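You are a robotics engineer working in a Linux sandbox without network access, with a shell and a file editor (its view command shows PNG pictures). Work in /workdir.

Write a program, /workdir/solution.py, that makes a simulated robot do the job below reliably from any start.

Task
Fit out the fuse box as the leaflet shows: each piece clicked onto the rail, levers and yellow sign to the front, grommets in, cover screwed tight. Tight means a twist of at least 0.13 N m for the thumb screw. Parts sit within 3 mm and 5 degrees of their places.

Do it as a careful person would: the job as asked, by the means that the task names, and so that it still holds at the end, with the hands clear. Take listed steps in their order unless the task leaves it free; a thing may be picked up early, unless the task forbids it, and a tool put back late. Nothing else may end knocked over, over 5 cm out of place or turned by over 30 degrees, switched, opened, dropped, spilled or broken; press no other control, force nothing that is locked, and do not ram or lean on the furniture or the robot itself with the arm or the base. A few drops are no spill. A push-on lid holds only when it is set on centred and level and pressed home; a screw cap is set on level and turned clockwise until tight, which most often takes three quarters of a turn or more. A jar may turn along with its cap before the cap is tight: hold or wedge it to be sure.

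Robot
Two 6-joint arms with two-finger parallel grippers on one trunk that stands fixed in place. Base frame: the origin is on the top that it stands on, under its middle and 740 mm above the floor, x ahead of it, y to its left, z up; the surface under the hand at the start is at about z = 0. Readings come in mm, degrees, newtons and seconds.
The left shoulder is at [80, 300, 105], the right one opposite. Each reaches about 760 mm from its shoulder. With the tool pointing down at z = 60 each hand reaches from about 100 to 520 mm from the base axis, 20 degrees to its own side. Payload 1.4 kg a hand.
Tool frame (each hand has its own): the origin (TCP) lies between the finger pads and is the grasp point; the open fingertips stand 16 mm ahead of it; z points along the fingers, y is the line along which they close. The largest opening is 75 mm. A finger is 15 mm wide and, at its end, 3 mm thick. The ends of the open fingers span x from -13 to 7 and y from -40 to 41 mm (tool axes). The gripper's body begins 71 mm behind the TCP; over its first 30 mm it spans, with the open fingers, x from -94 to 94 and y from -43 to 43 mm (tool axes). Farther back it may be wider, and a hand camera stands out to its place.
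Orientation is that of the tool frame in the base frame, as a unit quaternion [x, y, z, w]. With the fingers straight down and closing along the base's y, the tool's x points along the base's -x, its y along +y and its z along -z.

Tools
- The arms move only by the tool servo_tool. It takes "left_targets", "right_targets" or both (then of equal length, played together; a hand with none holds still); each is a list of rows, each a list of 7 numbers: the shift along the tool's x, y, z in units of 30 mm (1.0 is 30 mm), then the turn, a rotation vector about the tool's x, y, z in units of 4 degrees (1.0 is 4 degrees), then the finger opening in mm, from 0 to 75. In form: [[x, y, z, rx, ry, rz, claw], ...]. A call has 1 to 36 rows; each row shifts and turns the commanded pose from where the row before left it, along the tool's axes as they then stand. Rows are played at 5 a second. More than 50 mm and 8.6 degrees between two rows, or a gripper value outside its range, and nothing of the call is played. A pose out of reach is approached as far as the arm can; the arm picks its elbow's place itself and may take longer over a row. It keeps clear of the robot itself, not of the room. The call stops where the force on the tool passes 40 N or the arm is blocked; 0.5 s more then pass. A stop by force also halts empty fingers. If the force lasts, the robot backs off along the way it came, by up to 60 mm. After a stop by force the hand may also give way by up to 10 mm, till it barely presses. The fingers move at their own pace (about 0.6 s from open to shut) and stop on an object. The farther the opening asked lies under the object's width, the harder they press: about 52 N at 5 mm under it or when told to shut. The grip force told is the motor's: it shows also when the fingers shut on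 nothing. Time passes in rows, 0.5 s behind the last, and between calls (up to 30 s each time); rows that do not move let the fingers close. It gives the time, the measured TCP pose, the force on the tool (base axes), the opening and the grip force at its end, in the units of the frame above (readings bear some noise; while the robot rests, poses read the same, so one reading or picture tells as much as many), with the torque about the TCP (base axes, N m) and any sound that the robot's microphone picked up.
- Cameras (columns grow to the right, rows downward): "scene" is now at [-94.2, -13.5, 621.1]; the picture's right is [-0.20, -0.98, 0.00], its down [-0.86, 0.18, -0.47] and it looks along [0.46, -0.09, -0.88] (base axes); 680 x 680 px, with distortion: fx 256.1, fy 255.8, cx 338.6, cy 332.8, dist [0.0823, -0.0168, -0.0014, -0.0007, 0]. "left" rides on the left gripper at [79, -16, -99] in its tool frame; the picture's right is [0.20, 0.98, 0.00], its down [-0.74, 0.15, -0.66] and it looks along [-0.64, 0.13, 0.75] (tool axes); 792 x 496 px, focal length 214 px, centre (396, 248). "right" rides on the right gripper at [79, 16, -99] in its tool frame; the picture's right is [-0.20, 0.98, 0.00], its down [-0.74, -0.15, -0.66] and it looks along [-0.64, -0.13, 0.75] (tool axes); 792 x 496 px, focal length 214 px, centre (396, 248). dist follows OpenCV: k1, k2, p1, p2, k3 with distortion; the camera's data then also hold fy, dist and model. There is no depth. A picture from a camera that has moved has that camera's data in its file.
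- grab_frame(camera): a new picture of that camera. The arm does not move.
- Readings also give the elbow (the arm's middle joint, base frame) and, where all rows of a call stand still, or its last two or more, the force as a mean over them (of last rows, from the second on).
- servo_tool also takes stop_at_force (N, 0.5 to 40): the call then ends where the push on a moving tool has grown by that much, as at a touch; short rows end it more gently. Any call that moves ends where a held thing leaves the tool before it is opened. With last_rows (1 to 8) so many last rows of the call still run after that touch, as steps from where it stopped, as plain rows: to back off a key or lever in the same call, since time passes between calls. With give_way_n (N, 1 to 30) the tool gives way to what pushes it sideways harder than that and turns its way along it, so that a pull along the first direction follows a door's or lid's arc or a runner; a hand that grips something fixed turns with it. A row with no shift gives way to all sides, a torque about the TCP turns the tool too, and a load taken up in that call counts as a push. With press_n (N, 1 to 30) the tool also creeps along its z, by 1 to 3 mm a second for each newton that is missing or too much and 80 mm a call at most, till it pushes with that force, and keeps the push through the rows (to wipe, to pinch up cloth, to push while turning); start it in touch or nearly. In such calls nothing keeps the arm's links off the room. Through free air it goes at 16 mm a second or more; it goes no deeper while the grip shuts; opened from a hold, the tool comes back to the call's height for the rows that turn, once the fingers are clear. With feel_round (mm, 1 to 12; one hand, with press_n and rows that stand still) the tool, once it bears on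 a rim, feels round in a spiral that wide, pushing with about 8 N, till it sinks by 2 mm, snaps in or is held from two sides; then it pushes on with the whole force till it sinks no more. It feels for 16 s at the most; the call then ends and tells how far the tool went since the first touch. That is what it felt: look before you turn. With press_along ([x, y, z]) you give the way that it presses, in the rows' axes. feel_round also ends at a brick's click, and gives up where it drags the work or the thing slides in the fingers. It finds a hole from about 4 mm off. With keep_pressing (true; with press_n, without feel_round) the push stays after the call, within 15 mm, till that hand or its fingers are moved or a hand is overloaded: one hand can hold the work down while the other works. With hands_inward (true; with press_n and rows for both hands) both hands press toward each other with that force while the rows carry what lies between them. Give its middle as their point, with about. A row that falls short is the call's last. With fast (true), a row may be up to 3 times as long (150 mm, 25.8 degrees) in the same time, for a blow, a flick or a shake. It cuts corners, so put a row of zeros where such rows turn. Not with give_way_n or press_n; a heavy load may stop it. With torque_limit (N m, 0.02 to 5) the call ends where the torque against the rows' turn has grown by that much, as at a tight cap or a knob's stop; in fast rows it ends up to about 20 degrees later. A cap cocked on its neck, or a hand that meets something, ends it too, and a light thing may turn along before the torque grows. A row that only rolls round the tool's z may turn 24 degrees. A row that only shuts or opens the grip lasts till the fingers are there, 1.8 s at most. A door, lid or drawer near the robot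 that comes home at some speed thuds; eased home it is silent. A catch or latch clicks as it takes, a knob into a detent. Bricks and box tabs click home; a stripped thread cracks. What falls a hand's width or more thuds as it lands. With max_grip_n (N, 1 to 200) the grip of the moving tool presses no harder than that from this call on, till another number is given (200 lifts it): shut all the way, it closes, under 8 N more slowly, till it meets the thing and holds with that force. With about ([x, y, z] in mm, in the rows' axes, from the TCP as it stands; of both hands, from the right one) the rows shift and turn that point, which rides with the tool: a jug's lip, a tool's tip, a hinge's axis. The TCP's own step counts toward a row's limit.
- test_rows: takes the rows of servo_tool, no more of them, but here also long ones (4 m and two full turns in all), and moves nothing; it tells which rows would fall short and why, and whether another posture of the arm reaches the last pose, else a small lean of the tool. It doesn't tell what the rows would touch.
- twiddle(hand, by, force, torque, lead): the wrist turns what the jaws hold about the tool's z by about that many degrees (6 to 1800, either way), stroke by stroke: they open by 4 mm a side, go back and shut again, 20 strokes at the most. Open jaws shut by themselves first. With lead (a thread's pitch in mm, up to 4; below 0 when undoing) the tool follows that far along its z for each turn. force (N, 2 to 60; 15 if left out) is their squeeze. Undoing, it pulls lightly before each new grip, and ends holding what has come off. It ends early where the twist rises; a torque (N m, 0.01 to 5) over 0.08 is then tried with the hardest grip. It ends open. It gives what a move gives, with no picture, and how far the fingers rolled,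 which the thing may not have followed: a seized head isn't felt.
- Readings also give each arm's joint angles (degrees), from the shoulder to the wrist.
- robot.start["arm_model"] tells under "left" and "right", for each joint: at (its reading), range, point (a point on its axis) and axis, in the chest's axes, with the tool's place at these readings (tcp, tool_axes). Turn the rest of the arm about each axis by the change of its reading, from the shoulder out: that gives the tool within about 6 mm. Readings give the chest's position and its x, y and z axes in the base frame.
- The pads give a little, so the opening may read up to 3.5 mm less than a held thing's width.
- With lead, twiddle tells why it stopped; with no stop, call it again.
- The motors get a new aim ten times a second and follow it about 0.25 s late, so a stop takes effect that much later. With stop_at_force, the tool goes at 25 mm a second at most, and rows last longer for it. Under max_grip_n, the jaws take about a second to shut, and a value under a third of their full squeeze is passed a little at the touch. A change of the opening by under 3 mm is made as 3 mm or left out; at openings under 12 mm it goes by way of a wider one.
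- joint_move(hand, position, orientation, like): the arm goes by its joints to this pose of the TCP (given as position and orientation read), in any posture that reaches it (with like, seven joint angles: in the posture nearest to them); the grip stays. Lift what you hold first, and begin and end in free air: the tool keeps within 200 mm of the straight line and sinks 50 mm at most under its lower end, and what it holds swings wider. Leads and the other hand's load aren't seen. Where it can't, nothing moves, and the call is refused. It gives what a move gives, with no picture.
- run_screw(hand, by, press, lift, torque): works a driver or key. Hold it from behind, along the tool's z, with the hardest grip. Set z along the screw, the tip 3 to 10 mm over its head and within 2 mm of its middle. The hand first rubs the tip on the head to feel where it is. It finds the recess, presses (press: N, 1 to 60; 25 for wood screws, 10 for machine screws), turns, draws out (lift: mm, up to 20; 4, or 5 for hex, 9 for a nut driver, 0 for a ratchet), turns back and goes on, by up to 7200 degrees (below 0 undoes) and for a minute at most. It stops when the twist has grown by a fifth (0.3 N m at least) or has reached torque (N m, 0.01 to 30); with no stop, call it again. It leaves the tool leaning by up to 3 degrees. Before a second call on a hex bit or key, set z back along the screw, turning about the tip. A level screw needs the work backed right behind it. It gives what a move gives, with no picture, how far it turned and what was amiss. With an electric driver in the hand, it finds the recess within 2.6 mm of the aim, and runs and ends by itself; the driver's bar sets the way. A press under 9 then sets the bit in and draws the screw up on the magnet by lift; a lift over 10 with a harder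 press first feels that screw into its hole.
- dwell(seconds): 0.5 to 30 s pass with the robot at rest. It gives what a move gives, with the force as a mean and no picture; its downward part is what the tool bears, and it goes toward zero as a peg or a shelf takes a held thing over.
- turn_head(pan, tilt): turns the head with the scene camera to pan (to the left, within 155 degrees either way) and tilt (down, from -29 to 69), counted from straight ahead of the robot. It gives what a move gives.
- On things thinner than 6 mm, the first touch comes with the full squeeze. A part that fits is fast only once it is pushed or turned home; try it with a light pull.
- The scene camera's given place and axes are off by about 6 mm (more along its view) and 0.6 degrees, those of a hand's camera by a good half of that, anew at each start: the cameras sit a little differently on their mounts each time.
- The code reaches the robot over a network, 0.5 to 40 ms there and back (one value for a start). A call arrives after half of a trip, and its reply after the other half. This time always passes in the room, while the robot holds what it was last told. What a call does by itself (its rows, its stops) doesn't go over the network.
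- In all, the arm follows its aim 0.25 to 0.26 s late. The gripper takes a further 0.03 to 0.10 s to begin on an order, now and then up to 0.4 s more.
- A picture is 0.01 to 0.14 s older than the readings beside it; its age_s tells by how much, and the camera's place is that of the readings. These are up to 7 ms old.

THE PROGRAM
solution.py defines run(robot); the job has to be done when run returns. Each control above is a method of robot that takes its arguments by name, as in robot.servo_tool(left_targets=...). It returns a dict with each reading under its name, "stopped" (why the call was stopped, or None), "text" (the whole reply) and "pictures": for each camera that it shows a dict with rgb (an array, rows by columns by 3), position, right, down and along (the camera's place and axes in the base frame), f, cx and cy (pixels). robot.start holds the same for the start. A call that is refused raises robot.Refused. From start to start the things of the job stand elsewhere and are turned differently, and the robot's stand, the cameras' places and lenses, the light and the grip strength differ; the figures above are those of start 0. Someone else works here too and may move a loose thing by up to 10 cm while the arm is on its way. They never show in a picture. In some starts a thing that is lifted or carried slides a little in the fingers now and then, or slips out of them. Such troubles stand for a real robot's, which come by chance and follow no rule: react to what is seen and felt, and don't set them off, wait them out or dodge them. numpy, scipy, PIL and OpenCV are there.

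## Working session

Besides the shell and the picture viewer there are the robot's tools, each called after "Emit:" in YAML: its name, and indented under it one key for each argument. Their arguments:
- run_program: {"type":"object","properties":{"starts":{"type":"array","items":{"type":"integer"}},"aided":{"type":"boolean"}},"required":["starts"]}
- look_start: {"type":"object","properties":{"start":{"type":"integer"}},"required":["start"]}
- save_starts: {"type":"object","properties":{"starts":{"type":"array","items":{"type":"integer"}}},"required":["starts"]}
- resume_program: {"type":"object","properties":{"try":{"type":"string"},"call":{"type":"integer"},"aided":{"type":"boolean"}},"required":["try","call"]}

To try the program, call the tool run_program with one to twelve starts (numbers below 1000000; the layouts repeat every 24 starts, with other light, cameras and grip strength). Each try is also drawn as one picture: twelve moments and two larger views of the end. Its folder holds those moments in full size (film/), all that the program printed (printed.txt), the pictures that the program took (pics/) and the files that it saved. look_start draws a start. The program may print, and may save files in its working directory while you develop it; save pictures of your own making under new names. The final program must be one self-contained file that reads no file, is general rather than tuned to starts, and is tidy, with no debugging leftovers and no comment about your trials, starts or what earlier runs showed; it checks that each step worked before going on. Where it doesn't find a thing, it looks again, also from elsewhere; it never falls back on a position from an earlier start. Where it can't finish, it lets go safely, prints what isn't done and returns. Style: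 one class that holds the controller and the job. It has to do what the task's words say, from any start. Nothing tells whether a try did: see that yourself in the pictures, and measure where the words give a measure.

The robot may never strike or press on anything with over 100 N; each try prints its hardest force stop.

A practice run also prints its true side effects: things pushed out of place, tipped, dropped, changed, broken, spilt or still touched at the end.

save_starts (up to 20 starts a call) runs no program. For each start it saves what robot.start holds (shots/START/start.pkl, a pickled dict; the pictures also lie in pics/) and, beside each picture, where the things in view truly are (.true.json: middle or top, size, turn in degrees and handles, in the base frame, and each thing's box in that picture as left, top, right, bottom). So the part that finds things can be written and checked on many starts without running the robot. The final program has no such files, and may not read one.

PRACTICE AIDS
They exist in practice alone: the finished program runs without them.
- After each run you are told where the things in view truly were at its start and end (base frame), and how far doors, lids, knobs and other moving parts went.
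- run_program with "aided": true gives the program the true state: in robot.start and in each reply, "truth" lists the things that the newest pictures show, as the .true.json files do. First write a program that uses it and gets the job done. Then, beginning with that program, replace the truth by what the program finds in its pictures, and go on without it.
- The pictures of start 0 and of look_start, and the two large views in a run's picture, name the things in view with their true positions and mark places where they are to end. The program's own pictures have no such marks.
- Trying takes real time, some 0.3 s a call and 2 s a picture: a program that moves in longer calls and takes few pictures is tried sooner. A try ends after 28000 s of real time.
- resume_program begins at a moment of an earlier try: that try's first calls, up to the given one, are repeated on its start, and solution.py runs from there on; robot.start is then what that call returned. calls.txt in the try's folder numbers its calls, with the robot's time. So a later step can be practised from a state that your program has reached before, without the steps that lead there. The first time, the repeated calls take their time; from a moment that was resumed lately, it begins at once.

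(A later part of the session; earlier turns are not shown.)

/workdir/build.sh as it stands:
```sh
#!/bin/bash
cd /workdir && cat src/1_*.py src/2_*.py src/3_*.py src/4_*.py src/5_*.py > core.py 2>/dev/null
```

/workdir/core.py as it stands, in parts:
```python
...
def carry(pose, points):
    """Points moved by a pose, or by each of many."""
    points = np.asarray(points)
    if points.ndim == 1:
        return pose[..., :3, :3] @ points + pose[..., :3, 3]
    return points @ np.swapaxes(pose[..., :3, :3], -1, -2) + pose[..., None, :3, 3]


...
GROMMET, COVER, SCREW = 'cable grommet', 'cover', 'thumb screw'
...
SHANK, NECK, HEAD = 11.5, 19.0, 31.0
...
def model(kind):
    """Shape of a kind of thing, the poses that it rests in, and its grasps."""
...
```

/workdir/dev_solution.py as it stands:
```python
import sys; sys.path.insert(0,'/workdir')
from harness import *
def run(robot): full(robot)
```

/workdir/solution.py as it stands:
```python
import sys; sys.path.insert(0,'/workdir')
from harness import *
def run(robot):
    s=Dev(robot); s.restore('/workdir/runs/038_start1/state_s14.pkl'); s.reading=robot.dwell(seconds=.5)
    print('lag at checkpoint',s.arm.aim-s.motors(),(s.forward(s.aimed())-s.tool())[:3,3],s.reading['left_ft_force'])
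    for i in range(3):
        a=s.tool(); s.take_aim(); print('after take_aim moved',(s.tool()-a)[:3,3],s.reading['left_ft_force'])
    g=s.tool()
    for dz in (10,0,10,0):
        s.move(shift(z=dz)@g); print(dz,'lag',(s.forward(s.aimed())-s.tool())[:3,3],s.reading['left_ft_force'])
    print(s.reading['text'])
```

```bash
cd /workdir; cat src/4_class.py
```

```text
# ---------------------------------------------------------------- the job

CELL, CHART_CORNER, CHART_SIZE = 2.0, np.array([-500.0, -1100.0]), (750, 1100)
MARGINS = np.array([0, 2, 4, 6, 10, 16])
TALLEST, LYING = 82, 36         # heights of the loose things
SIGHT = 430.0                   # how far a hand's camera tells things apart
BACK = np.array([40, 32, 24])   # how far a hand stands back from a grasp, as reach allows
ORDER = ('red isolator', 'yellow trip switch', 'orange cooker trip', 'purple ring trip', 'blue heater trip',
         'black shed trip', 'green lighting trip', 'green lighting trip', 'blanking piece')
FOLDED = (-25, 88, 85, 0, 0)    # the joints of an arm at rest, from the shoulder on
ZENITH = np.array([300.0, 0.0, 4500.0])
ENOUGH = {SCREW: .52}           # support that it takes to accept a fit, where it is less than usual
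TWIST = .2                      # N m read at the wrist, its friction included, that count as tight
STOCK = (GROMMET, GROMMET, *ORDER, COVER, SCREW, SCREW, HOLDER)


def plain_to_see(eye, points):
    distance = norm(points - eye, axis=1)
    return (distance < SIGHT) & (eye[2] - points[:, 2] > .4 * distance)


def cells(points):
    return np.clip((points[..., :2] - CHART_CORNER) / CELL + .5, 0, np.array(CHART_SIZE) - 1).astype(int)


def symmetries(kind, pose):
    """The poses in which a thing looks the same as in this one."""
    if kind == SCREW and pose[2, 2] > .7:
        return pose @ turn(Z, np.arange(0, 360, 15))
    return pose @ np.array(MIRROR[:2 if kind in (GROMMET, 'blanking piece') else 1])


class FuseBoxFitter:
    """Drives the arms, keeps track of the things on the bench and does the job.

    A step that does not work out raises RuntimeError; the job then frees the hand,
    looks again and tries anew.
    """

    def __init__(self, robot):
        self.robot, self.reading = robot, robot.start
        self.troubles = (RuntimeError, robot.Refused)
        self.random = np.random.default_rng(0)
        self.arms = {}
        for hand in SIDE:
            mount = inv(self.read_pose(hand)) @ camera_pose(robot.start['pictures'][hand])
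            self.arms[hand] = Record(aim=None, exact=False, opening=75, zero=np.zeros(6), stand=np.eye(4), flange=np.eye(4),
                                     given_mount=mount, mount=mount, errors=np.zeros(17), sightings=[])
        self.hand = 'left'
        self.things, self.count, self.box = [], 0, None
        self.held = self.grip = self.span = None
        self.bench, self.walls, self.surveying = None, [], True
        self.heights = self.bulky = None
        self.mishaps, self.snaps, self.pops = [], 0, 0

    # ------------------------------------------------------------ readings and moves

    @property
    def arm(self):
        return self.arms[self.hand]

    @property
    def width(self):
        return self.reading[self.hand + '_width']

    def read_pose(self, hand):
        pose = shift(*self.reading[hand + '_position'])
        pose[:3, :3] = Rotation.from_quat(self.reading[hand + '_orientation']).as_matrix()
        return pose

    def motors_at(self, read_pose):
        return inverse(self.hand, read_pose)[0]

    def motors(self):
        return self.motors_at(self.read_pose(self.hand))

    def links(self, q):
        return [self.arm.stand @ frame for frame in links(self.hand, q)]

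    def forward(self, q):
        return self.arm.stand @ forward(self.hand, q) @ self.arm.flange

    def inverse(self, pose):
        return inverse(self.hand, inv(self.arm.stand) @ pose @ inv(self.arm.flange))

    def true_joints(self, motors):
        return motors + self.arm.zero + sag(self.hand, motors)

    def motors_for(self, q):
        return np.clip(q - self.arm.zero - sag(self.hand, q - self.arm.zero), LOWEST + .5, HIGHEST - .5)

    def joints(self):
        return self.true_joints(self.motors())

    def tool(self):
        return self.forward(self.joints())

    def aimed(self):
        """The joint angles last commanded."""
        return self.true_joints(self.motors() if self.arm.aim is None else self.arm.aim)

    def take_aim(self):
        """Makes the commanded pose known, as it drifts over many rows, by a joint move to where the arm is. For free air."""
        pose = self.read_pose(self.hand)
        self.arm.aim = self.motors_at(pose)
        with contextlib.suppress(self.robot.Refused):
            self.reading = self.robot.joint_move(hand=self.hand, position=pose[:3, 3].tolist(),
                                                 orientation=Rotation.from_matrix(pose[:3, :3]).as_quat().tolist())
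            self.arm.exact = True

    def play(self, path, **options):
        """One servo call through these joint angles, one row each. Tells why it stopped, if it did."""
        arm, motors = self.arm, self.motors_for(np.asarray(path))
        poses = forward(self.hand, np.vstack([arm.aim, motors]))
        steps = to_vector(inv(poses[:-1]) @ poses[1:]) / (30, 30, 30, 4, 4, 4)
        rows = [[*step, arm.opening] for step in steps.tolist()]
        self.reading = self.robot.servo_tool(**{self.hand + '_targets': rows}, **options)
        arm.aim = motors[-1]
        sounds = self.reading['text'].partition('heard:')[2].partition('\n')[0]
        self.snaps, self.pops = self.snaps + sounds.count('snap'), self.pops + sounds.count('pop')
        if self.reading['stopped']:
            arm.aim, arm.exact = self.motors(), False
        thing = self.held
        if thing and (abs(self.width - self.span) > 4 or 'left the tool' in (self.reading['stopped'] or '')):
            thing.pose, self.held = self.tool() @ self.grip, None
            raise RuntimeError('the %s slipped out' % thing.kind)
        return self.reading['stopped']

    def glide(self, corners, pace=1.0):
        if self.follow(corners, pace):
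            raise RuntimeError('a move ended early: ' + self.reading['stopped'])

    def follow(self, corners, pace=1.0, **options):
        """Follows straight lines in joint space from the present aim, gently at ends and bends. Tells why it stopped."""
        corners = np.array([self.aimed(), *corners])
        legs = [leg(a, b) for a, b in zip(corners, corners[1:])]
        path = np.vstack(legs)
        poses = forward(self.hand, self.motors_for(path))
        way, angle = apart(poses[:-1], poses[1:])
        rows = np.maximum(way / 42, angle / 8) / pace + 1e-9
        bends = norm(np.diff(unit(np.diff(corners, axis=0)), axis=0), axis=1) ** 2 / 2
        rows[np.cumsum([len(part) for part in legs])[:-1] - 1] += pace * bends
        time = np.r_[0, np.cumsum(rows)]
        calls = int(time[-1] // 30) + 1
        for start in np.arange(calls) * time[-1] / calls:
            length = time[-1] / calls
            count = int(np.ceil(length + min(3.0, 2 * np.sqrt(length))))
            speed = np.minimum(1, np.minimum(np.arange(count) + .7, count - np.arange(count) - .5) / 2.6)
            moments = start + length * np.cumsum(speed) / speed.sum()
            stopped = self.play(np.stack([np.interp(moments, time, angles) for angles in path.T], 1), **options)
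            if stopped:
                return stopped

    def line(self, start, goal):
        """Joint angles along the straight way between two tool poses."""
        share = np.linspace(0, 1, int(max(apart(start, goal)) / 4) + 2)[1:, None]
        path, room = self.inverse(start @ from_vector(share * to_vector(inv(start) @ goal)))
        if room.min() < 0:
            raise RuntimeError('a pose is out of reach')
        return path

    def move(self, goal, pace=.4):
        self.glide(self.line(self.forward(self.aimed()), goal), pace)

    def creep(self, goal):
        """A short move from where the tool really is, with an allowance for each joint's friction."""
        q, aim = self.joints(), self.aimed()
        step = self.inverse(goal)[0] - q
        way = np.sign(step)
        new = np.where(abs(step) > .1, q + step + way * np.clip(way * (aim - q), .05, .8), aim)
        if self.play(np.linspace(aim, new, int(apart(self.tool(), goal)[0] / 5) + 2)[1:]):
            raise RuntimeError('a move ended early: ' + self.reading['stopped'])

    def settle(self, goal, tolerance=1.0, point=(0, 0, 0), tries=5):
        """Creeps until a point that rides with the tool is at its goal."""
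        for _ in range(tries):
            tool = self.tool()
            miss, angle = carry(goal, point) - carry(tool, point), apart(tool, goal)[1]
            if angle < .7 and norm(miss) < tolerance:
                return
            if angle > 7 or norm(miss) > 14:
                raise RuntimeError('the hand is held up')
            self.creep(shift(*miss) @ tool if angle < .7 else goal)

    def pushing(self, tool, point, force):
        """The joint angles to aim at for the soft arm to push with a force at a point, with the tool in this pose."""
        q = self.inverse(tool)[0]
        return q + joint_torques(self.links(q), point, force) * (1 / STIFFNESS + SAG)

    def set_fingers(self, opening, force=200):
        self.arm.opening = opening
        self.play([self.aimed()] * 3, max_grip_n=force)

    def relax(self):
        """Aims at where the hand is, so that it no longer pushes."""
        self.glide([self.joints()], .5)

    # ------------------------------------------------------------ keeping clear

    def add(self, kind, pose, shape=None):
        thing = Record(kind=kind, pose=pose, shape=shape or model(kind).shape, seated=False, facing=0.0, edges=0)
        self.things.append(thing)
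        self.count += 1
        return thing

    def others(self, *skip):
        return [thing for thing in self.things if not any(thing is other for other in skip)]

    def robot_parts(self):
        """The mast, the arms' feet and the idle arm."""
        parts = [np.vstack([disc(0, 0, 40, (0, 700)), disc(-170, 0, 40, (0, 700))]), disc(0, 0, 55, (0, 100))]
        for hand, (x, y, _) in BASE.items():
            parts += [disc(x, y, 50, (0, 135)), grid((x - 38, x + 38), (y - 102, y + 102), (0, 12))]
            if hand != self.hand:
                places = [frame[:3, 3] for frame in links(hand, inverse(hand, self.read_pose(hand))[0])]
                parts += [np.vstack([disc(x, y, 70, (0, z + 60)) for x, y, z in pair])
                          for pair in zip(places[1:], places[2:])]
        return parts

    def chart(self, *skip, floor=-100):
        """Draws the heights of all that stands on the bench, widened by each of the margins."""
        parts = self.robot_parts() + self.walls + [carry(thing.pose, part) for thing in self.others(self.held, *skip)
                                                   for part in thing.shape.parts]
        height = np.full(CHART_SIZE, -100, 'i2')
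        for part in sorted(parts, key=lambda part: part[:, 2].max()):
            corners = ((part[:, :2] - CHART_CORNER) / CELL).round().astype('i4')
            cv2.fillConvexPoly(height, cv2.convexHull(corners[:, ::-1].copy()), round(part[:, 2].max()))
        if self.surveying:
            height, floor = cv2.dilate(height, np.ones((17, 17), 'u1')), TALLEST
        height = np.maximum(height, floor)
        self.heights = np.stack([cv2.dilate(height, cv2.getStructuringElement(
            cv2.MORPH_ELLIPSE, (2 * round(margin / CELL) + 1,) * 2)) for margin in MARGINS], -1)
        self.bulky = cv2.dilate(height, np.ones((41, 41), 'u1'))

    def gaps(self, points):
        """Distances from points to what is charted, up to the widest margin."""
        cell = cells(points)
        above = points[..., 2:].astype('f4') - self.heights[cell[..., 0], cell[..., 1]]
        return np.minimum(np.maximum(above, np.r_[-99, MARGINS[:-1]].astype('f4')).min(-1), MARGINS[-1])

    def clearance(self, path, opening, load=None):
        """The least room round the arm, its hand and a load, at each of these joint angles."""
        skin = gripper(self.hand, opening).skin
        give = np.where(skin[:, 2] > -14, 2.5, 0)
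        if load is not None:
            skin, give = np.vstack([skin, load]), np.r_[give, np.zeros(len(load))]
        rooms = []
        for part in np.array_split(path, len(path) // 400 + 1):
            frames = self.links(part)
            points = carry(frames[-1] @ self.arm.flange, skin)
            elbow, bend, wrist = (frames[k][:, :3, 3] for k in (2, 3, 4))
            limbs = np.concatenate([np.linspace(elbow, bend, 6, axis=1), wrist[:, None]], 1)
            cell = cells(limbs)
            palm = carry(frames[5], np.array([[0, 0, -86.0]]))
            local = carry(inv(frames[1]), np.concatenate([palm, points[:, ::5]], 1))
            upper_arm = norm(local - np.clip(local, 0, (0, 0, 264)), axis=2)
            upper_arm = np.minimum(upper_arm[:, 0] - 136, upper_arm.min(1) - 45)
            rooms.append(np.min([(self.gaps(points) + give).min(1), (points[..., 2] + 2 * give).min(1),
                                 upper_arm, carry(inv(frames[0]), wrist[:, None])[:, 0, X] - 70,
                                 (limbs[..., 2] - 45 - np.maximum(self.bulky[cell[..., 0], cell[..., 1]], 0)).min(1)], 0))
        return np.concatenate(rooms)

    def room(self, path):
        """Clearance with the hand as it is."""
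        load = carry(self.grip, model(self.held.kind).skin) if self.held else None
        return self.clearance(np.atleast_2d(path), round(max(self.width, self.arm.opening)), load)

    def column(self, pose, height):
        """Joint angles that lift the tool from a pose, leaning it outward only where it has to."""
        outward = unit((pose[:3, 3] - BASE[self.hand]) * (1, 1, 0))
        leans, pulls = grid(np.arange(0, 45, 1.5), (0, 8, 16, 30)).T
        path = [self.inverse(pose)[0]]
        for rise in np.linspace(0, height, int(height / 10) + 2)[1:]:
            motion = from_vector(np.c_[-pulls[:, None] * outward + (0, 0, rise),
                                       leans[:, None] * np.cross(outward, (0, 0, 1))])
            q, room = self.inverse(about(pose[:3, 3], motion) @ pose)
            path.append(q[np.argmin(leans + pulls / 3 + 30 * np.maximum(3 - room, 0))])
        return np.array(path[1:])

    def route(self, start, goal):
        """Corners of a free way in joint space: the shortest one through a cloud of free postures."""
        need = min(12, *self.room([start, goal])) - .6
        share, size = self.random.uniform((-.3, 0), (1.3, 1), (600, 2)).T[..., None]
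        cloud = start + np.clip(share, 0, 1) * (goal - start) + size * self.random.normal(
            (0, -20, 0, -5, 0, 0), (22, 20, 28, 25, 25, 35), (len(size), 6))
        cloud = np.clip(cloud, LOWEST + 4, HIGHEST - 4)
        for nod in (0, 2):
            cloud = cloud[self.room(cloud + (0, nod, 0, 0, 0, 0)) >= MARGINS[-1]] if len(cloud) else cloud
        nodes = np.vstack([start, goal, cloud[:160]])
        lengths = norm(nodes[:, None] - nodes, axis=2) + 10
        free = set()
        for _ in range(500):
            onward, chain = dijkstra(lengths, indices=1, return_predecessors=True)[1], [0]
< truncated lines 294-669 >
...zzles] + [carry(thing.pose, thing.shape.middle) for thing in self.loose() if self.surplus(thing)])

    def disturbed(self, view, place, thing):
        """Tells whether, besides a thing, something has turned up near a place."""
        count = self.count
        self.scan(view, place, thing)
        return self.count > count

    def survey(self, points, weights, wanted=STOCK):
        """Looks at points of the bench until they have been seen well, or the wanted kinds of things are all found.

        What stays a puzzle from several sides is charted as an unknown obstacle.
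        """
        self.things = [thing for thing in self.things
                       if thing.kind != UNKNOWN or not within(thing.shape.middle[None], points[weights > 0], 40)[0]]
        self.surveying, eyes, failures = True, [], np.zeros(len(points))
        while len(eyes) < 24 and self.missing() & set(wanted):
            bodies = [(thing.shape, thing.pose) for thing in self.things] + [(shape, np.eye(4)) for shape in robot_shapes()[0]]
            weights[(cast(bodies, ZENITH, unit(points - ZENITH), 12).body >= 0) & (weights < 2.5)] = 0
            goal = self.best_vantage(points, weights, eyes)
            if goal is None:
                break
            eyes.append((self.forward(goal) @ self.arm.mount)[:3, 3])
            try:
                self.travel(self.forward(goal))
            except RuntimeError:
                continue
            view = self.look()
            self.sight_leaflet(view)
            puzzling = within(points, self.scan(view), 24)
            seen = plain_to_see(eyes[-1], points) & in_sight(view, points, self.around(view, *self.loose()), 5)
            failures = np.where(seen, (failures + 1) * puzzling, failures)
            weights[:] = np.where(puzzling, (7 - 2 * failures) * (failures < 3), weights * np.where(seen, 0, .97))
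        self.things = self.others(*self.loose(UNKNOWN) * (not self.missing()))
        for point in points[failures >= 3] if self.missing() else ():
            self.add(UNKNOWN, np.eye(4), solid([(disc(*point[:2], 16, (0, LYING), 8), DARK)], 99))
        self.surveying = False

    def best_vantage(self, points, weights, eyes):
        """Joint angles for a view, from a new side, of the place with most weight. Gives up what can't be seen."""
        while True:
            open_points = np.nonzero(weights)[0]
            focus = open_points[densest(points[open_points], 190, weights[open_points])]
            if weights[focus].sum() < 2.5:
                return None
            targets = points[self.random.choice(focus, 50, p=weights[focus] / weights[focus].sum())]
            q, merit = self.vantages(targets, 230)
            order, values = np.argsort(-merit.sum(1))[:80], []
            for k in order:
                eye = (self.forward(q[k]) @ self.arm.mount)[:3, 3]
                bodies = [(thing.shape, thing.pose) for thing in self.loose(BOX, LEAFLET)]
                bodies += zip(robot_shapes()[1:3], self.links(q[k]))
                free = (cast(bodies, eye, unit(targets - eye), 6).body < 0) & plain_to_see(eye, targets)
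                values.append(merit[k] @ free * min([1] + [norm(eye - other) / 100 for other in eyes]))
            if values and max(values) > 5:
                return q[order[np.argmax(values)]]
            weights[focus] = 0

    def park(self):
        """Folds the arm, turned as far to its own side as there is room."""
        self.chart()
        postures = np.array([(swing * SIDE[self.hand], *FOLDED) for swing in range(60, -61, -20)])
        self.travel(self.forward(postures[np.argmax(self.room(postures))]))

    def take_stock(self):
        """Finds the bench, the box and the loose things, and calibrates the arm that is to fit them."""
        views = self.look_round()
        for self.hand in SIDE:
            self.take_aim()
            self.glide([np.r_[self.aimed()[0], FOLDED]])
        views += self.look_round()
        self.find_bench(views)
        self.find_box(views)
        points = self.bench_points(30, 10)
        weights = np.ones(len(points))
        for view in views:
            weights[in_sight(view, points, self.around(view), 15)] = 0
        for view in views:
            weights[within(points, self.stray_points(view, 15), 25)] = 2
        far, near = sorted(SIDE, key=lambda hand: -norm(BASE[hand] - self.box.pose[:3, 3]))
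        self.hand = far
        self.park()
        self.prepare(near)
        self.survey(points, weights * (norm(points - BASE[self.hand], axis=1) < 800))

    # ------------------------------------------------------------ planning

    def grasp_costs(self, poses, grasps, play=20):
        """For a thing in each of these poses, the cost of each grasp; infinite where it won't do."""
        tools = poses[:, None] @ np.array([grasp.pose for grasp in grasps])
        (q, slack), (back, back_slack) = (self.inverse(tools @ shift(z=-way)) for way in (0, BACK[-1]))
        slack = np.minimum(slack, back_slack + 1)
        good = (slack > 3.5) & (tools[..., 2, 2] < -.3)
        room = np.full(good.shape, float(MARGINS[-1]))
        openings = np.array([round(grasp.width) + play for grasp in grasps])
        for opening, share in itertools.product(set(openings), (0, .8, 1.6)):
            some = good & (openings == opening)
            room[some] = np.minimum(room[some], self.clearance((q + share * (back - q))[some], opening) + 2 * (share > 0))
            good &= room > 3.9
        cost = 10 / np.maximum(slack, 1) + 8 / np.maximum(room - 2, 1) + [grasp.cost for grasp in grasps]
        for mishap in self.mishaps:
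            cost += 8 * (norm((tools - mishap)[..., :3, 3], axis=-1) < 50) * (norm((tools - mishap)[..., :3, :3], axis=(2, 3)) < .5)
        return np.where(good, cost, np.inf)

    def free_places(self, thing, count):
        """Resting poses for a thing on free spots of the bench."""
        shape = model(thing.kind)
        rests = np.array([rest for rest in shape.rests if thing.kind != SCREW or rest[2, 2] < .7])
        angle, radius = self.random.uniform((-2.2, 170), (2.2, 440), (8 * count, 2)).T
        x, y, _ = BASE[self.hand]
        poses = (shift(x + radius * np.cos(angle), y + radius * np.sin(angle))
                 @ turn(Z, self.random.uniform(0, 360, len(angle))) @ rests[np.arange(len(angle)) % len(rests)])
        points = carry(poses, shape.skin)
        return poses[self.on_bench(points, 60).all(1) & (self.gaps(points).min(1) >= 10)][:count]

    def plan(self, thing, seat):
        """The next grasp on the cheapest way to a thing's seat, and where it takes the thing."""
        grasps = model(thing.kind).grasps
        starts, ends = symmetries(thing.kind, levelled(thing.kind, thing.pose)), symmetries(thing.kind, seat)
        self.chart(thing, *[other for other in self.things if other.seated and thing.kind in CAPS])
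        last = self.grasp_costs(ends, grasps, 12) + [0 if grasp.seats else np.inf for grasp in grasps]
        self.chart(thing)
        wide, tight = self.grasp_costs(starts, grasps), self.grasp_costs(starts, grasps, 9) + 5
        first = np.minimum(wide, tight)
        to_go, targets = last.min(0), ends[last.argmin(0)]
        onward = np.zeros(len(grasps), bool)
        if (first.min(0) + to_go).min() > 12:
            places = self.free_places(thing, 600)
            costs = self.grasp_costs(places, grasps)
            way = norm(places[:, :2, 3] - thing.pose[:2, 3], axis=1) / 250
            for _ in range(3):
                via = costs + (8 + way + (costs + to_go).min(1))[:, None]
                better = via.min(0) < to_go
                to_go[better], targets[better] = via.min(0)[better], places[via.argmin(0)[better]]
                onward |= better
        start, k = np.unravel_index((first + to_go).argmin(), first.shape)
        return Record(cost=first[start, k] + to_go[k], hand=self.hand, grasp=grasps[k], start=starts[start],
                      target=targets[k], final=not onward[k],
                      opening=round(grasps[k].width) + (20 if wide[start, k] < tight[start, k] else 9))

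    def plan_drag(self, thing):
        """A free stretch of bench that leads a thing to where it can be grasped, and a tool pose with the tip on its top."""
        self.chart(thing)
        pose = levelled(thing.kind, thing.pose)
        skin, middle = carry(pose, model(thing.kind).skin), carry(pose, thing.shape.middle)
        ways = np.vstack([carry(turn(Z, np.arange(0, 360, 15)), (length, 0, 0)) for length in (35, 60, 90, 130)])
        gaps = self.gaps(skin + np.linspace(0, ways, 10)[:, :, None]).min(2)
        ways = ways[(gaps[1:] >= np.minimum(gaps[0], 6)).all(0) & self.on_bench(middle + ways, 80)]
        reach = norm(middle + ways - BASE[self.hand], axis=1)
        costs = self.grasp_costs(shift(*ways.T) @ pose, model(thing.kind).grasps).min(1, initial=30)
        outward = middle - BASE[self.hand]
        heading, lean, roll = grid((-40, -20, 0, 20, 40), np.arange(0, 63, 4), np.arange(0, 360, 15)).T
        top = skin[skin[:, 2] > skin[:, 2].max() - 1.5].mean(0)
        tools = (shift(*top) @ turn(Z, np.degrees(np.arctan2(outward[Y], outward[X])) + heading)
                 @ turn(Y, 180 - lean) @ turn(Z, roll) @ shift(*-TIP))
        astride = (abs(tools[:, :3, Y] @ pose[:3, Z]) < .2) & (abs(tools[:, Z, Y]) < .12)
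        tools = tools[astride | (thing.kind != SCREW)]
        for way in ways[np.argsort(costs + abs(reach - 380) / 25 + norm(ways, axis=1) / 30)][:12]:
            q, slack = self.inverse(shift(*(np.linspace(0, way, 4) + (0, 0, 1)).T)[:, None] @ tools)
            good = slack.min(0) > 3
            room = self.clearance(q[:, good].reshape(-1, 6), 9).reshape(4, -1).min(0)
            merit = np.minimum(slack.min(0)[good], 12) + room - 10 * abs(tools[good, Z, Y]) - 5 * tools[good, Z, Z]
            if (room > 3.9).any():
                return way, tools[good][np.argmax(np.where(room > 3.9, merit, -99))]
        raise RuntimeError('the %s is out of reach' % thing.kind)

    # ------------------------------------------------------------ handling

    def drag(self, thing):
        """Draws a thing that can't be grasped where it lies to a better place, with the fingertips on its top."""
        way, tool = self.plan_drag(thing)
        self.arm.opening = 50
        self.travel(self.forward(self.column(tool, 25)[-1]))
        start = thing.pose
        if not self.refresh(self.look(), thing):
            raise RuntimeError('the %s is not where it was' % thing.kind)
        tool = shift(*(thing.pose - start)[:2, 3]) @ tool
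        self.set_fingers(9)
        self.move(shift(z=4) @ tool)
        self.settle(shift(z=4) @ tool, 2, TIP, tries=2)
        path = [self.pushing(pose, carry(pose, TIP), pull * unit(way) + (0, 0, -3))
                for pose, pull in zip(shift(*np.linspace(0, way, 8).T) @ tool, (0, 1, 2, 2, 2, 2, 2, 1))]
        self.glide(path[:1], .2); self.trace('on top', None)
        self.glide(path[1:], .15); self.trace('dragged', None)
        self.glide(self.column(self.tool(), 35), .3)
        self.set_fingers(50)
        view, pose = self.look(), levelled(thing.kind, thing.pose)
        middle = carry(pose, thing.shape.middle)
        found = search(view, thing.shape, pose, [(middle + way / 2)[:2]], np.arange(-45, 46, 15), 25 + norm(way) / 2,
                       self.around(view, thing))
        thing.pose = found.pose if found.support > .4 else shift(*way) @ pose
        if not self.refresh(view, thing):
            raise RuntimeError('the %s is not where it was drawn to' % thing.kind)

    def pick(self, thing, seat):
        """Goes to a thing, looks at it from close by, takes it and lifts it. Returns the plan that it follows."""
        for _ in range(6):
            step = self.plan(thing, seat)
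            if not np.isfinite(step.cost):
                self.drag(thing)
                continue
            self.arm.opening = step.opening
            stands = step.start @ step.grasp.pose @ shift(z=-BACK)
            self.travel(stands[np.argmax(self.inverse(stands)[1] > 2.4)])
            thing.pose = step.start
            view = self.look()
            if not self.refresh(view, thing):
                raise RuntimeError('the %s is not where it was' % thing.kind)
            way, angle = apart(thing.pose, step.start)
            if way < 8 and angle < 12 and not self.disturbed(view, thing.pose[:3, 3], thing):
                break
        else:
            raise RuntimeError('no grasp for the ' + thing.kind)
        goal = thing.pose @ step.grasp.pose
        self.move(goal @ shift(z=-6))
        self.settle(goal @ shift(z=-6), 1.5, tries=2)
        self.move(goal)
        self.settle(goal, 1.0, tries=2)
        tool = self.tool()
        self.set_fingers(0, 25 if thing.kind == SCREW else 200)
        if not step.grasp.width - 5 < self.width < step.grasp.width + 2:
            raise RuntimeError('the grasp of the %s missed' % thing.kind)
        self.held, self.grip, self.span = thing, self.squared(inv(tool) @ thing.pose, step.grasp), self.width
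        self.glide(self.column(self.tool(), 25), .3)
        return step

    @staticmethod
    def squared(grip, grasp):
        """A grip after the fingers have centred the thing and squared it up."""
        change = to_vector(grip @ grasp.pose)
        return from_vector(change * (1, 0, 1, 0, 1, 0)) @ inv(grasp.pose)

    def let_go(self, room=20):
        """Opens the fingers and draws the hand back."""
        thing = self.held
        thing.pose, self.held = self.tool() @ self.grip, None
        self.set_fingers(min(75, round(self.width + room)))
        start = self.forward(self.aimed())
        path, slack = self.inverse(start @ shift(z=-np.arange(5, 41, 5)))
        self.glide(path[slack > 0], .35)

    def set_down(self, pose):
        """Sets the held thing on the bench in a resting pose."""
        thing = self.held
        self.travel(self.forward(self.column(pose @ inv(self.grip), LYING)[-1]), .8)
        view = self.look()
        self.measure_grip(view)
        if self.disturbed(view, pose[:3, 3], thing):
            raise RuntimeError('something has been moved')
        goal = pose @ inv(self.grip)
        self.move(shift(z=5) @ goal)
        self.settle(shift(z=5) @ goal, 2, tries=2)
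        self.move(shift(z=-9) @ self.forward(self.aimed()), .25)
        self.relax()
        self.let_go()
        if not self.refresh(self.look(), thing):
            raise RuntimeError('the %s did not stay as it was set down' % thing.kind)

    def fetch(self, thing, seat):
        """Gets a thing into the hand with a grasp that can seat it. Returns the seat's pose for that grasp."""
        for _ in range(6):
            step = self.pick(thing, self.box.pose @ seat)
            if step.final:
                return inv(self.box.pose) @ step.target
            self.set_down(step.target)
        raise RuntimeError('no way to bring the %s to its place' % thing.kind)
```

```bash
cd /workdir; grep -n "def grasps_of" -A75 src/2_shapes.py | head -130; grep -n "^def \|^class " src/1_*.py src/2_*.py src/3_*.py
```

```text
src/1_geometry.py:29:def shift(x=0.0, y=0.0, z=0.0):
src/1_geometry.py:36:def turn(axis, angle):
src/1_geometry.py:45:def from_vector(vector):
src/1_geometry.py:53:def to_vector(pose):
src/1_geometry.py:58:def carry(pose, points):
src/1_geometry.py:66:def apart(a, b):
src/1_geometry.py:72:def about(point, motion):
src/1_geometry.py:76:def grid(*ranges):
src/1_geometry.py:80:def unit(vectors):
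src/1_geometry.py:84:def within(points, others, radius):
src/1_geometry.py:89:def densest(points, radius, weights=None):
src/1_geometry.py:97:def rectangle(points, votes, angle):
src/1_geometry.py:126:def links(hand, q):
src/1_geometry.py:135:def forward(hand, q):
src/1_geometry.py:139:def inverse(hand, pose):
src/1_geometry.py:158:def leg(start, goal):
src/1_geometry.py:163:def joint_torques(frames, point, force):
src/1_geometry.py:168:def sag(hand, q):
src/2_shapes.py:19:def disc(x, y, radius, heights, sides=16):
src/2_shapes.py:24:def decal(xs, ys, z):
src/2_shapes.py:28:def solid(parts, step=3.0):
src/2_shapes.py:52:def finger_parts(hand, width):
src/2_shapes.py:62:def palm_parts(hand, width):
src/2_shapes.py:68:def gripper(hand, width):
src/2_shapes.py:80:def robot_shapes():
src/2_shapes.py:96:def half_width(kind):
src/2_shapes.py:100:def piece_parts(kind):
src/2_shapes.py:118:def box_parts():
src/2_shapes.py:133:def cover_parts():
src/2_shapes.py:143:def grommet_parts():
src/2_shapes.py:153:def screw_parts():
src/2_shapes.py:158:def holder_parts():
src/2_shapes.py:166:def loaded_holder(screws):
src/2_shapes.py:171:def leaflet_parts():
src/2_shapes.py:185:def pinches(site, width, face, barred, leans, cost=0.0):
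src/2_shapes.py:222:def piece_grasps(half):
src/2_shapes.py:242:def all_round(site, width, face, cost):
src/2_shapes.py:254:def seating(grasps, most):
src/2_shapes.py:261:def model(kind):
src/2_shapes.py:301:def levelled(kind, pose):
src/3_vision.py:10:def camera_pose(picture):
src/3_vision.py:17:def make_view(picture, pose):
src/3_vision.py:30:def project(view, points):
src/3_vision.py:35:def rays(view, pixels):
src/3_vision.py:40:def sample(image, pixels):
src/3_vision.py:45:def cast(bodies, origin, directions, margin=0.0):
src/3_vision.py:75:def outline(view, shape, pose, others, every=1):
src/3_vision.py:104:def probe(view, edges, reach):
src/3_vision.py:123:def slopes(view, blur):
src/3_vision.py:131:def sweep(view, shape, pose, others, axes, reach, coarse=2.0):
src/3_vision.py:151:def fit(view, shape, prior, others, spread, axes=np.eye(4), start=None, reaches=(5, 3, 2, 2)):
src/3_vision.py:179:def track(view, shape, prior, others, spread, axes=np.eye(4)):
src/3_vision.py:194:def patch(view, shape, pose, border=0):
src/3_vision.py:202:def log_colours(view, pixels):
src/3_vision.py:206:def difference(view, shape, first, second, others):
src/3_vision.py:219:def likeness(view, shape, pose, others):
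src/3_vision.py:231:def cap_kind(view, kind, pose, others):
src/3_vision.py:249:def search(view, shape, rest, places, yaws, reach, others):
src/3_vision.py:265:def glints(view, shape, poses, others, reach):
src/3_vision.py:288:def in_sight(view, points, bodies, margin=0.0):
src/3_vision.py:298:def colours_at(view, points):
src/3_vision.py:303:def on_level(view, pixels, height):
src/3_vision.py:309:def strays(view, bodies, margin):
```

```bash
cd /workdir; sed -n 50,78p src/2_shapes.py; sed -n 150,312p src/2_shapes.py
```

```text
def finger_parts(hand, width):
    parts = []
    for side, root, end, thick in ((-1, -53.5, -61.4, 24.2), (1, -49.2, -67.9, 22.7)):
        levels = ((14.8, -5.7, 0, 1.85), (-12.6, -28, .4, 6.8), (root, -60, 2.8, thick), (end, -60, 2.8, thick))
        cuts = [grid((back, 7), SIDE[hand] * side * (width / 2 + np.array([inner, outer])), (z,))
                for z, back, inner, outer in levels]
        parts += [(np.vstack(pair), DARK) for pair in zip(cuts, cuts[1:])]
    return parts


def palm_parts(hand, width):
    return [(grid((-92, 9), SIDE[hand] * (width / 2 + np.array([-37, 20])), (-77, -62)), DARK),
            (grid((-90, 5), (-46, 46), (-100, -64)), DARK), (disc(-44, 0, 31, (-165, -90), 12), DARK)]


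@functools.lru_cache(maxsize=64)
def gripper(hand, width):
    """The gripper's shape, with points that stand for it in checks of clearance."""
    parts = finger_parts(hand, width) + palm_parts(hand, width)
    camera = (carry(shift(82, -16 * SIDE[hand], -103) @ turn(Y, -41), grid((-16, 16), (-18, 18), (-22, 8))), DARK)
    stalk = (grid((-20, 70), (-22, 22), (-135, -105)), DARK)
    shape = solid(parts, 50)
    shape.skin = np.vstack([solid(parts[:6], 11).points, solid(parts[6:] + [camera, stalk], 22).points,
                            parts[0][0], parts[3][0], parts[7][0], camera[0]])
    return shape


            + [(grid((-12.5, 12.5), (-3, 3), (3, 26.2)), (.06, .06, .06)), (decal((-12.4, 12.4), (-2, 2), 26.2), rubber)])


def screw_parts():
    return [(disc(0, 0, 9.3, (NECK, HEAD), 40), METAL), (disc(0, 0, 6, (SHANK, NECK + 1), 24), METAL),
            (disc(0, 0, 2.0, (0, SHANK + 1), 14), METAL)]


def holder_parts():
    grey = (.31, .31, .32)
    return ([(grid((-40, 40), (-13, 13), (0, 14)), grey), (grid((-54, 54), (-8, 8), (0, 2)), grey)]
            + [(disc(48 * s, 0, 3.8, (2, 3), 12), (.65, .63, .6)) for s in BOTH]
            + [(disc(*stand[:2, 3], 3.0, (14, 14.05), 10), (.05, .05, .05)) for stand in STANDS])


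@functools.lru_cache
def loaded_holder(screws):
    return solid(holder_parts() + [(carry(stand, corners), colour) for stand in STANDS[:screws]
                                   for corners, colour in screw_parts()], 2)


def leaflet_parts():
    """A board that leans back on a foot and a strut, cut into strips so that its heights follow the slope."""
    cuts = [grid((-210, 210), (140 * t - 96.5, 140 * t - 93), (265 * t,)) for t in np.linspace(0, 1, 17)]
    strut = np.array([(x, y, z) for x in (-130, 130) for y, z in ((0, 0), (88, 0), (0, 170))])
    return ([(np.vstack(pair), WHITE) for pair in zip(cuts, cuts[1:])]
            + [(grid((-210, 210), (-94, 96.5), (0, 2.5)), WHITE), (strut, WHITE)])


# ---------------------------------------------------------------- grasps

TIP = np.array([0, 0, 15.0])
FINGER = np.array([(7, 16), (-7, 16), (-29, -12), (-61, -50), (7, -50)], float)     # tool x, z


def pinches(site, width, face, barred, leans, cost=0.0):
    """Grasps that close along the y axis of a site in a thing.

    For each lean from the site's -z, and for both ways round, the fingers are set so that
    they cover most of the face and stay out of what is barred. Both are rectangles
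    (x, x, z, z) of the site.
    """
    inner = grid(np.arange(-30, 7, 1.5), np.arange(-10, 15.5, 1.5))
    inner = inner[inner[:, 0] > np.interp(inner[:, 1], FINGER[3:0:-1, 1], FINGER[3:0:-1, 0])]
    edge = np.vstack([np.linspace(a, b, 30) for a, b in zip(FINGER, np.roll(FINGER, -1, 0))])
    xs, zs = np.arange(face[0] - 20, face[1] + 20, .5), np.arange(face[2] - 20, face[3] + 20, .5)
    middle = np.reshape(face, (2, 2)).mean(1)

    def count(points, x0, x1, z0, z1):
        x, z = xs[:, None] + points[:, 0], zs[:, None] + points[:, 1]
        return ((x > x0) & (x < x1)).astype('f4') @ ((z > z0) & (z < z1)).astype('f4').T

    grasps = []
    for lean, way in itertools.product(leans, (0, 180)):
        tool = turn(Y, 180 + lean) @ turn(Z, way)
        plane = tool[np.ix_((X, Z), (X, Z))].T
        area = count(inner @ plane, *face) * 1.5 ** 2
        blocked = sum(count(edge @ plane, *part) for part in barred) > 0
        pad = middle - np.array([-2, 5]) @ plane
        merit = np.where(blocked, -np.inf, area - 12 * np.hypot(xs[:, None] - pad[0], zs - pad[1]))
        i, k = np.unravel_index(merit.argmax(), merit.shape)
        if area[i, k] > 55:
            grasps.append(Record(pose=site @ shift(xs[i], 0, zs[k]) @ tool, width=width, lean=lean,
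                                 cost=cost + 150 / area[i, k], seats=False))
    return grasps


FAR = 500
MIRROR = (np.eye(4), turn(Z, 180))


@functools.lru_cache
def piece_grasps(half):
    grasps = []
    for side in MIRROR:
        across_nose = pinches(side, 45, (-half, half, SHOULDER, NOSE),
                              [(-half - 2, half + 2, -FAR, SHOULDER + 2)] + [(half - 2, FAR, -FAR, NOSE + 3)],
                              (12, 0, -12, -24, -36, -44, -50, -56, -66, -78, -90, -105, -120, -130, -136))
        for grasp in across_nose:
            lever = abs((grasp.pose @ inv(FLANGE) - grasp.pose)[X, 3])
            grasp.seats = side is MIRROR[0] and grasp.lean >= -24 and lever < 85
            grasp.cost += grasp.seats * lever / 40
        grasps += across_nose
        for end in BOTH:
            site = side @ shift(0, 0, SHOULDER / 2) @ turn(X, -90 * end)
            across_end = pinches(site, SHOULDER, (-half, half, 22.5, 40.5),
                                 [(-half - 2, half + 2, -FAR, 25), (half - 2.5, FAR, -FAR, FAR)],
                                 (-46, -54, -70, -90, -110, -126, -134), cost=1.0)
            grasps += across_end
    return grasps + pinches(turn(Z, 90), 2 * half, (-22.5, 22.5, 40, NOSE), [], (-50, -35, -18, 0, 18, 35, 50), cost=1.0)


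def all_round(site, width, face, cost):
    """Grasps on a face from all sides, with the fingers kept short of its far edges."""
    x0, x1, z0, z1 = face
    grasps = []
    for lean in (quarter + more for quarter in range(-180, 180, 90) for more in (0, 22, 40, 50, 68)):
        x, _, z = turn(Y, 180 + lean)[:3, Z]
        beyond = (((x1 - 2, FAR, -FAR, FAR), x), ((-FAR, x0 + 2, -FAR, FAR), -x),
                  ((-FAR, FAR, z1 - 2, FAR), z), ((-FAR, FAR, -FAR, z0 + 2), -z))
        grasps += pinches(site, width, face, [part for part, towards in beyond if towards > .5], (lean,), cost)
    return grasps


def seating(grasps, most):
    for grasp in grasps:
        grasp.seats = abs(grasp.lean) <= most
    return grasps


@functools.lru_cache
def model(kind):
    """Shape of a kind of thing, the poses that it rests in, and its grasps."""
    upright, grasps, lies = [np.eye(4)], [], [(np.eye(4), 180)]
    if kind in CAPS:
        shape, grasps = solid(piece_parts(kind), 2), piece_grasps(half_width(kind))
        rests = upright + [shift(z=half_width(kind)) @ turn(Y, 90 * s) @ shift(z=-31) for s in BOTH]
        lies = lies + [(rests[1], 360)]
    elif kind == GROMMET:
        shape, middle = solid(grommet_parts(), 1.5), shift(z=13.4)
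        rests = upright + [shift(z=height) @ way @ inv(middle) for height, way in (
            (6.6, turn(X, 90)), (6.6, turn(X, -90)), (16.8, turn(Y, 90)), (16.8, turn(Y, -90)), (13.4, turn(X, 180)))]
        lies = lies + [(rests[1], 180), (rests[3], 180)]
        grasps = seating(pinches(np.eye(4), 13.5, (-17, 17, 8, 26.8), [(-FAR, FAR, -FAR, 9)],
                                 (-45, -35, -22, -10, 0, 10, 22, 35, 45)), 45)
        grasps += (all_round(middle, 13.5, (-17, 17, -13.4, 13.4), 2)
                   + all_round(middle @ turn(Z, 90), 34, (-6.8, 6.8, -13.4, 13.4), 1)
                   + all_round(middle @ turn(X, 90), 26.8, (-17, 17, -6.8, 6.8), 1))
    elif kind == SCREW:
        shape, rests = solid(screw_parts(), 1.5), [shift(z=9.3) @ turn(Y, 90) @ shift(z=-22), shift(z=3)]
        head = (-7, 7, NECK, HEAD)
        grasps = seating(pinches(np.eye(4), 18.6, head, [(-FAR, FAR, -FAR, 15), (7, FAR, -FAR, NECK)], (0, -15, -30))
                         + pinches(np.eye(4), 18.6, head, [(-FAR, FAR, -FAR, 15), (7.5, FAR, -FAR, FAR)],
                                   (-45, -52, -60, -75, -90, -105, -120, -135)), 60)
        lies = [(rests[0], 360)]
        for grasp in grasps:
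            grasp.cost += 3 * (grasp.lean != 0)
        grasps += pinches(shift(z=HEAD / 2) @ turn(X, 90), HEAD, (-7, 7, -7, 7), [(7, FAR, -FAR, FAR)],
                          (-50, -70, -90, -110, -130), cost=4)
    elif kind == COVER:
        shape, rests = solid(cover_parts(), 4), upright
        for y, x in itertools.product((-52, 52), (-14, 0, 14)):
            grasps += seating(pinches(shift(x, y), 12, (-18, 18, PLATE, 20), [(-FAR, FAR, -FAR, PLATE + 2.5)],
                                      (-30, -15, 0, 15, 30), cost=abs(x) / 14), 30)
    else:
        parts = {BOX: box_parts, HOLDER: holder_parts, LEAFLET: leaflet_parts}[kind]()
        shape, rests = solid(parts, {BOX: 5, HOLDER: 2, LEAFLET: 12}[kind]), upright
    hull = solid([(part, WHITE) for part in shape.parts if np.ptp(part, axis=0).min() > 1], 14)
    return Record(shape=shape, rests=rests, lies=lies, grasps=grasps, skin=np.vstack([hull.points, hull.corners[::2]]))


def levelled(kind, pose):
    """The resting pose next to this one."""
    thing = model(kind)
    up = pose[2, :3]
    rest = max(thing.rests, key=lambda rest: rest[2, 2] * up[2] if kind == SCREW and abs(up[2]) > .7
               else -abs(rest[2, 2]) if kind == SCREW else rest[2, :3] @ up)
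    axis = Z if abs(rest[2, 2]) < .5 else X
    heading = np.degrees(np.arctan2(pose[1, axis], pose[0, axis]) - np.arctan2(rest[1, axis], rest[0, axis]))
    level = turn(Z, heading) @ rest
    return shift(*(carry(pose, thing.shape.middle) - carry(level, thing.shape.middle))[:2]) @ level
```

```bash
cd /workdir; ./build.sh; cat > /tmp/g.py <<'E'
import sys; sys.path.insert(0,'/workdir')
from core import *
np.set_printoptions(precision=1,suppress=True)
print(NECK,HEAD,SHANK)
for g in model(SCREW).grasps:
    T=inv(g.pose)
    print(g.lean,g.seats,'%.1f'%g.cost,'w',g.width,'bottom',carry(T,(0,0,NECK))[[0,2]],'top',carry(T,(0,0,HEAD))[[0,2]])
E
python /tmp/g.py; grep -h "^[0-9]* t[0-9]* plan thumb" runs/03[678]_*/log.txt | awk '{print $9,$10,$11,$12,$13}' | sort | uniq -c | sort -rn | head -20
```

```text
19.0 31.0 11.5
0 True 0.9 w 18.6 bottom [-2.5 13. ] top [-2.5  1. ]
0 True 0.9 w 18.6 bottom [ 0.5 12. ] top [0.5 0. ]
-15 True 3.9 w 18.6 bottom [-0.4 14.1] top [-3.5  2.5]
-15 True 3.9 w 18.6 bottom [-2.8 14.3] top [0.3 2.7]
-30 True 4.0 w 18.6 bottom [ 3.3 13.7] top [-2.7  3.3]
-30 True 3.9 w 18.6 bottom [-5.5 12.4] top [0.5 2. ]
-45 True 4.1 w 18.6 bottom [ 2.5 15.2] top [-6.   6.7]
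-45 True 4.3 w 18.6 bottom [-2.5 15.2] top [6.  6.7]
-52 True 4.1 w 18.6 bottom [ 3.2 14.6] top [-6.2  7.2]
-52 True 4.3 w 18.6 bottom [-4.8 15.8] top [4.7 8.4]
-60 True 4.1 w 18.6 bottom [ 4.1 13.9] top [-6.3  7.9]
-75 False 4.1 w 18.6 bottom [ 4.2 11.5] top [-7.4  8.4]
-90 False 3.9 w 18.6 bottom [4.  8.5] top [-8.   8.5]
-50 False 4.9 w 31.0 bottom [-6.  8.] top [-6.  8.]
-50 False 5.1 w 31.0 bottom [ 3.  10.6] top [ 3.  10.6]
-70 False 4.9 w 31.0 bottom [-3.6  9.9] top [-3.6  9.9]
-70 False 5.0 w 31.0 bottom [ 0.3 11.1] top [ 0.3 11.1]
-90 False 4.9 w 31.0 bottom [-1.  9.] top [-1.  9.]
-90 False 4.9 w 31.0 bottom [-0.5  9. ] top [-0.5  9. ]
-110 False 5.0 w 31.0 bottom [ 0.3 11.1] top [ 0.3 11.1]
-110 False 4.9 w 31.0 bottom [-3.6  9.9] top [-3.6  9.9]
-130 False 5.1 w 31.0 bottom [ 3.  10.6] top [ 3.  10.6]
-130 False 4.9 w 31.0 bottom [-6.  8.] top [-6.  8.]
     33 lean 0 w 18.6 final
     12 lean -45 w 18.6 final
      6 lean -30 w 18.6 final
      4 lean -52 w 18.6 final
      3 lean -60 w 18.6 final
      1 lean -90 w 31.0 [305.4
      1 lean -90 w 31.0 [225.5
      1 lean -90 w 31.0 [225.
      1 lean -90 w 31.0 [198.3
      1 lean -90 w 31.0 [113.7
      1 lean -90 w 31.0 [109.4
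      1 lean -90 w 18.6 [278.
      1 lean -70 w 31.0 [232.6
      1 lean -50 w 31.0 [
```

```bash
cd /workdir; ./build.sh; cp dev_solution.py solution.py
```

```text
(no output)
```

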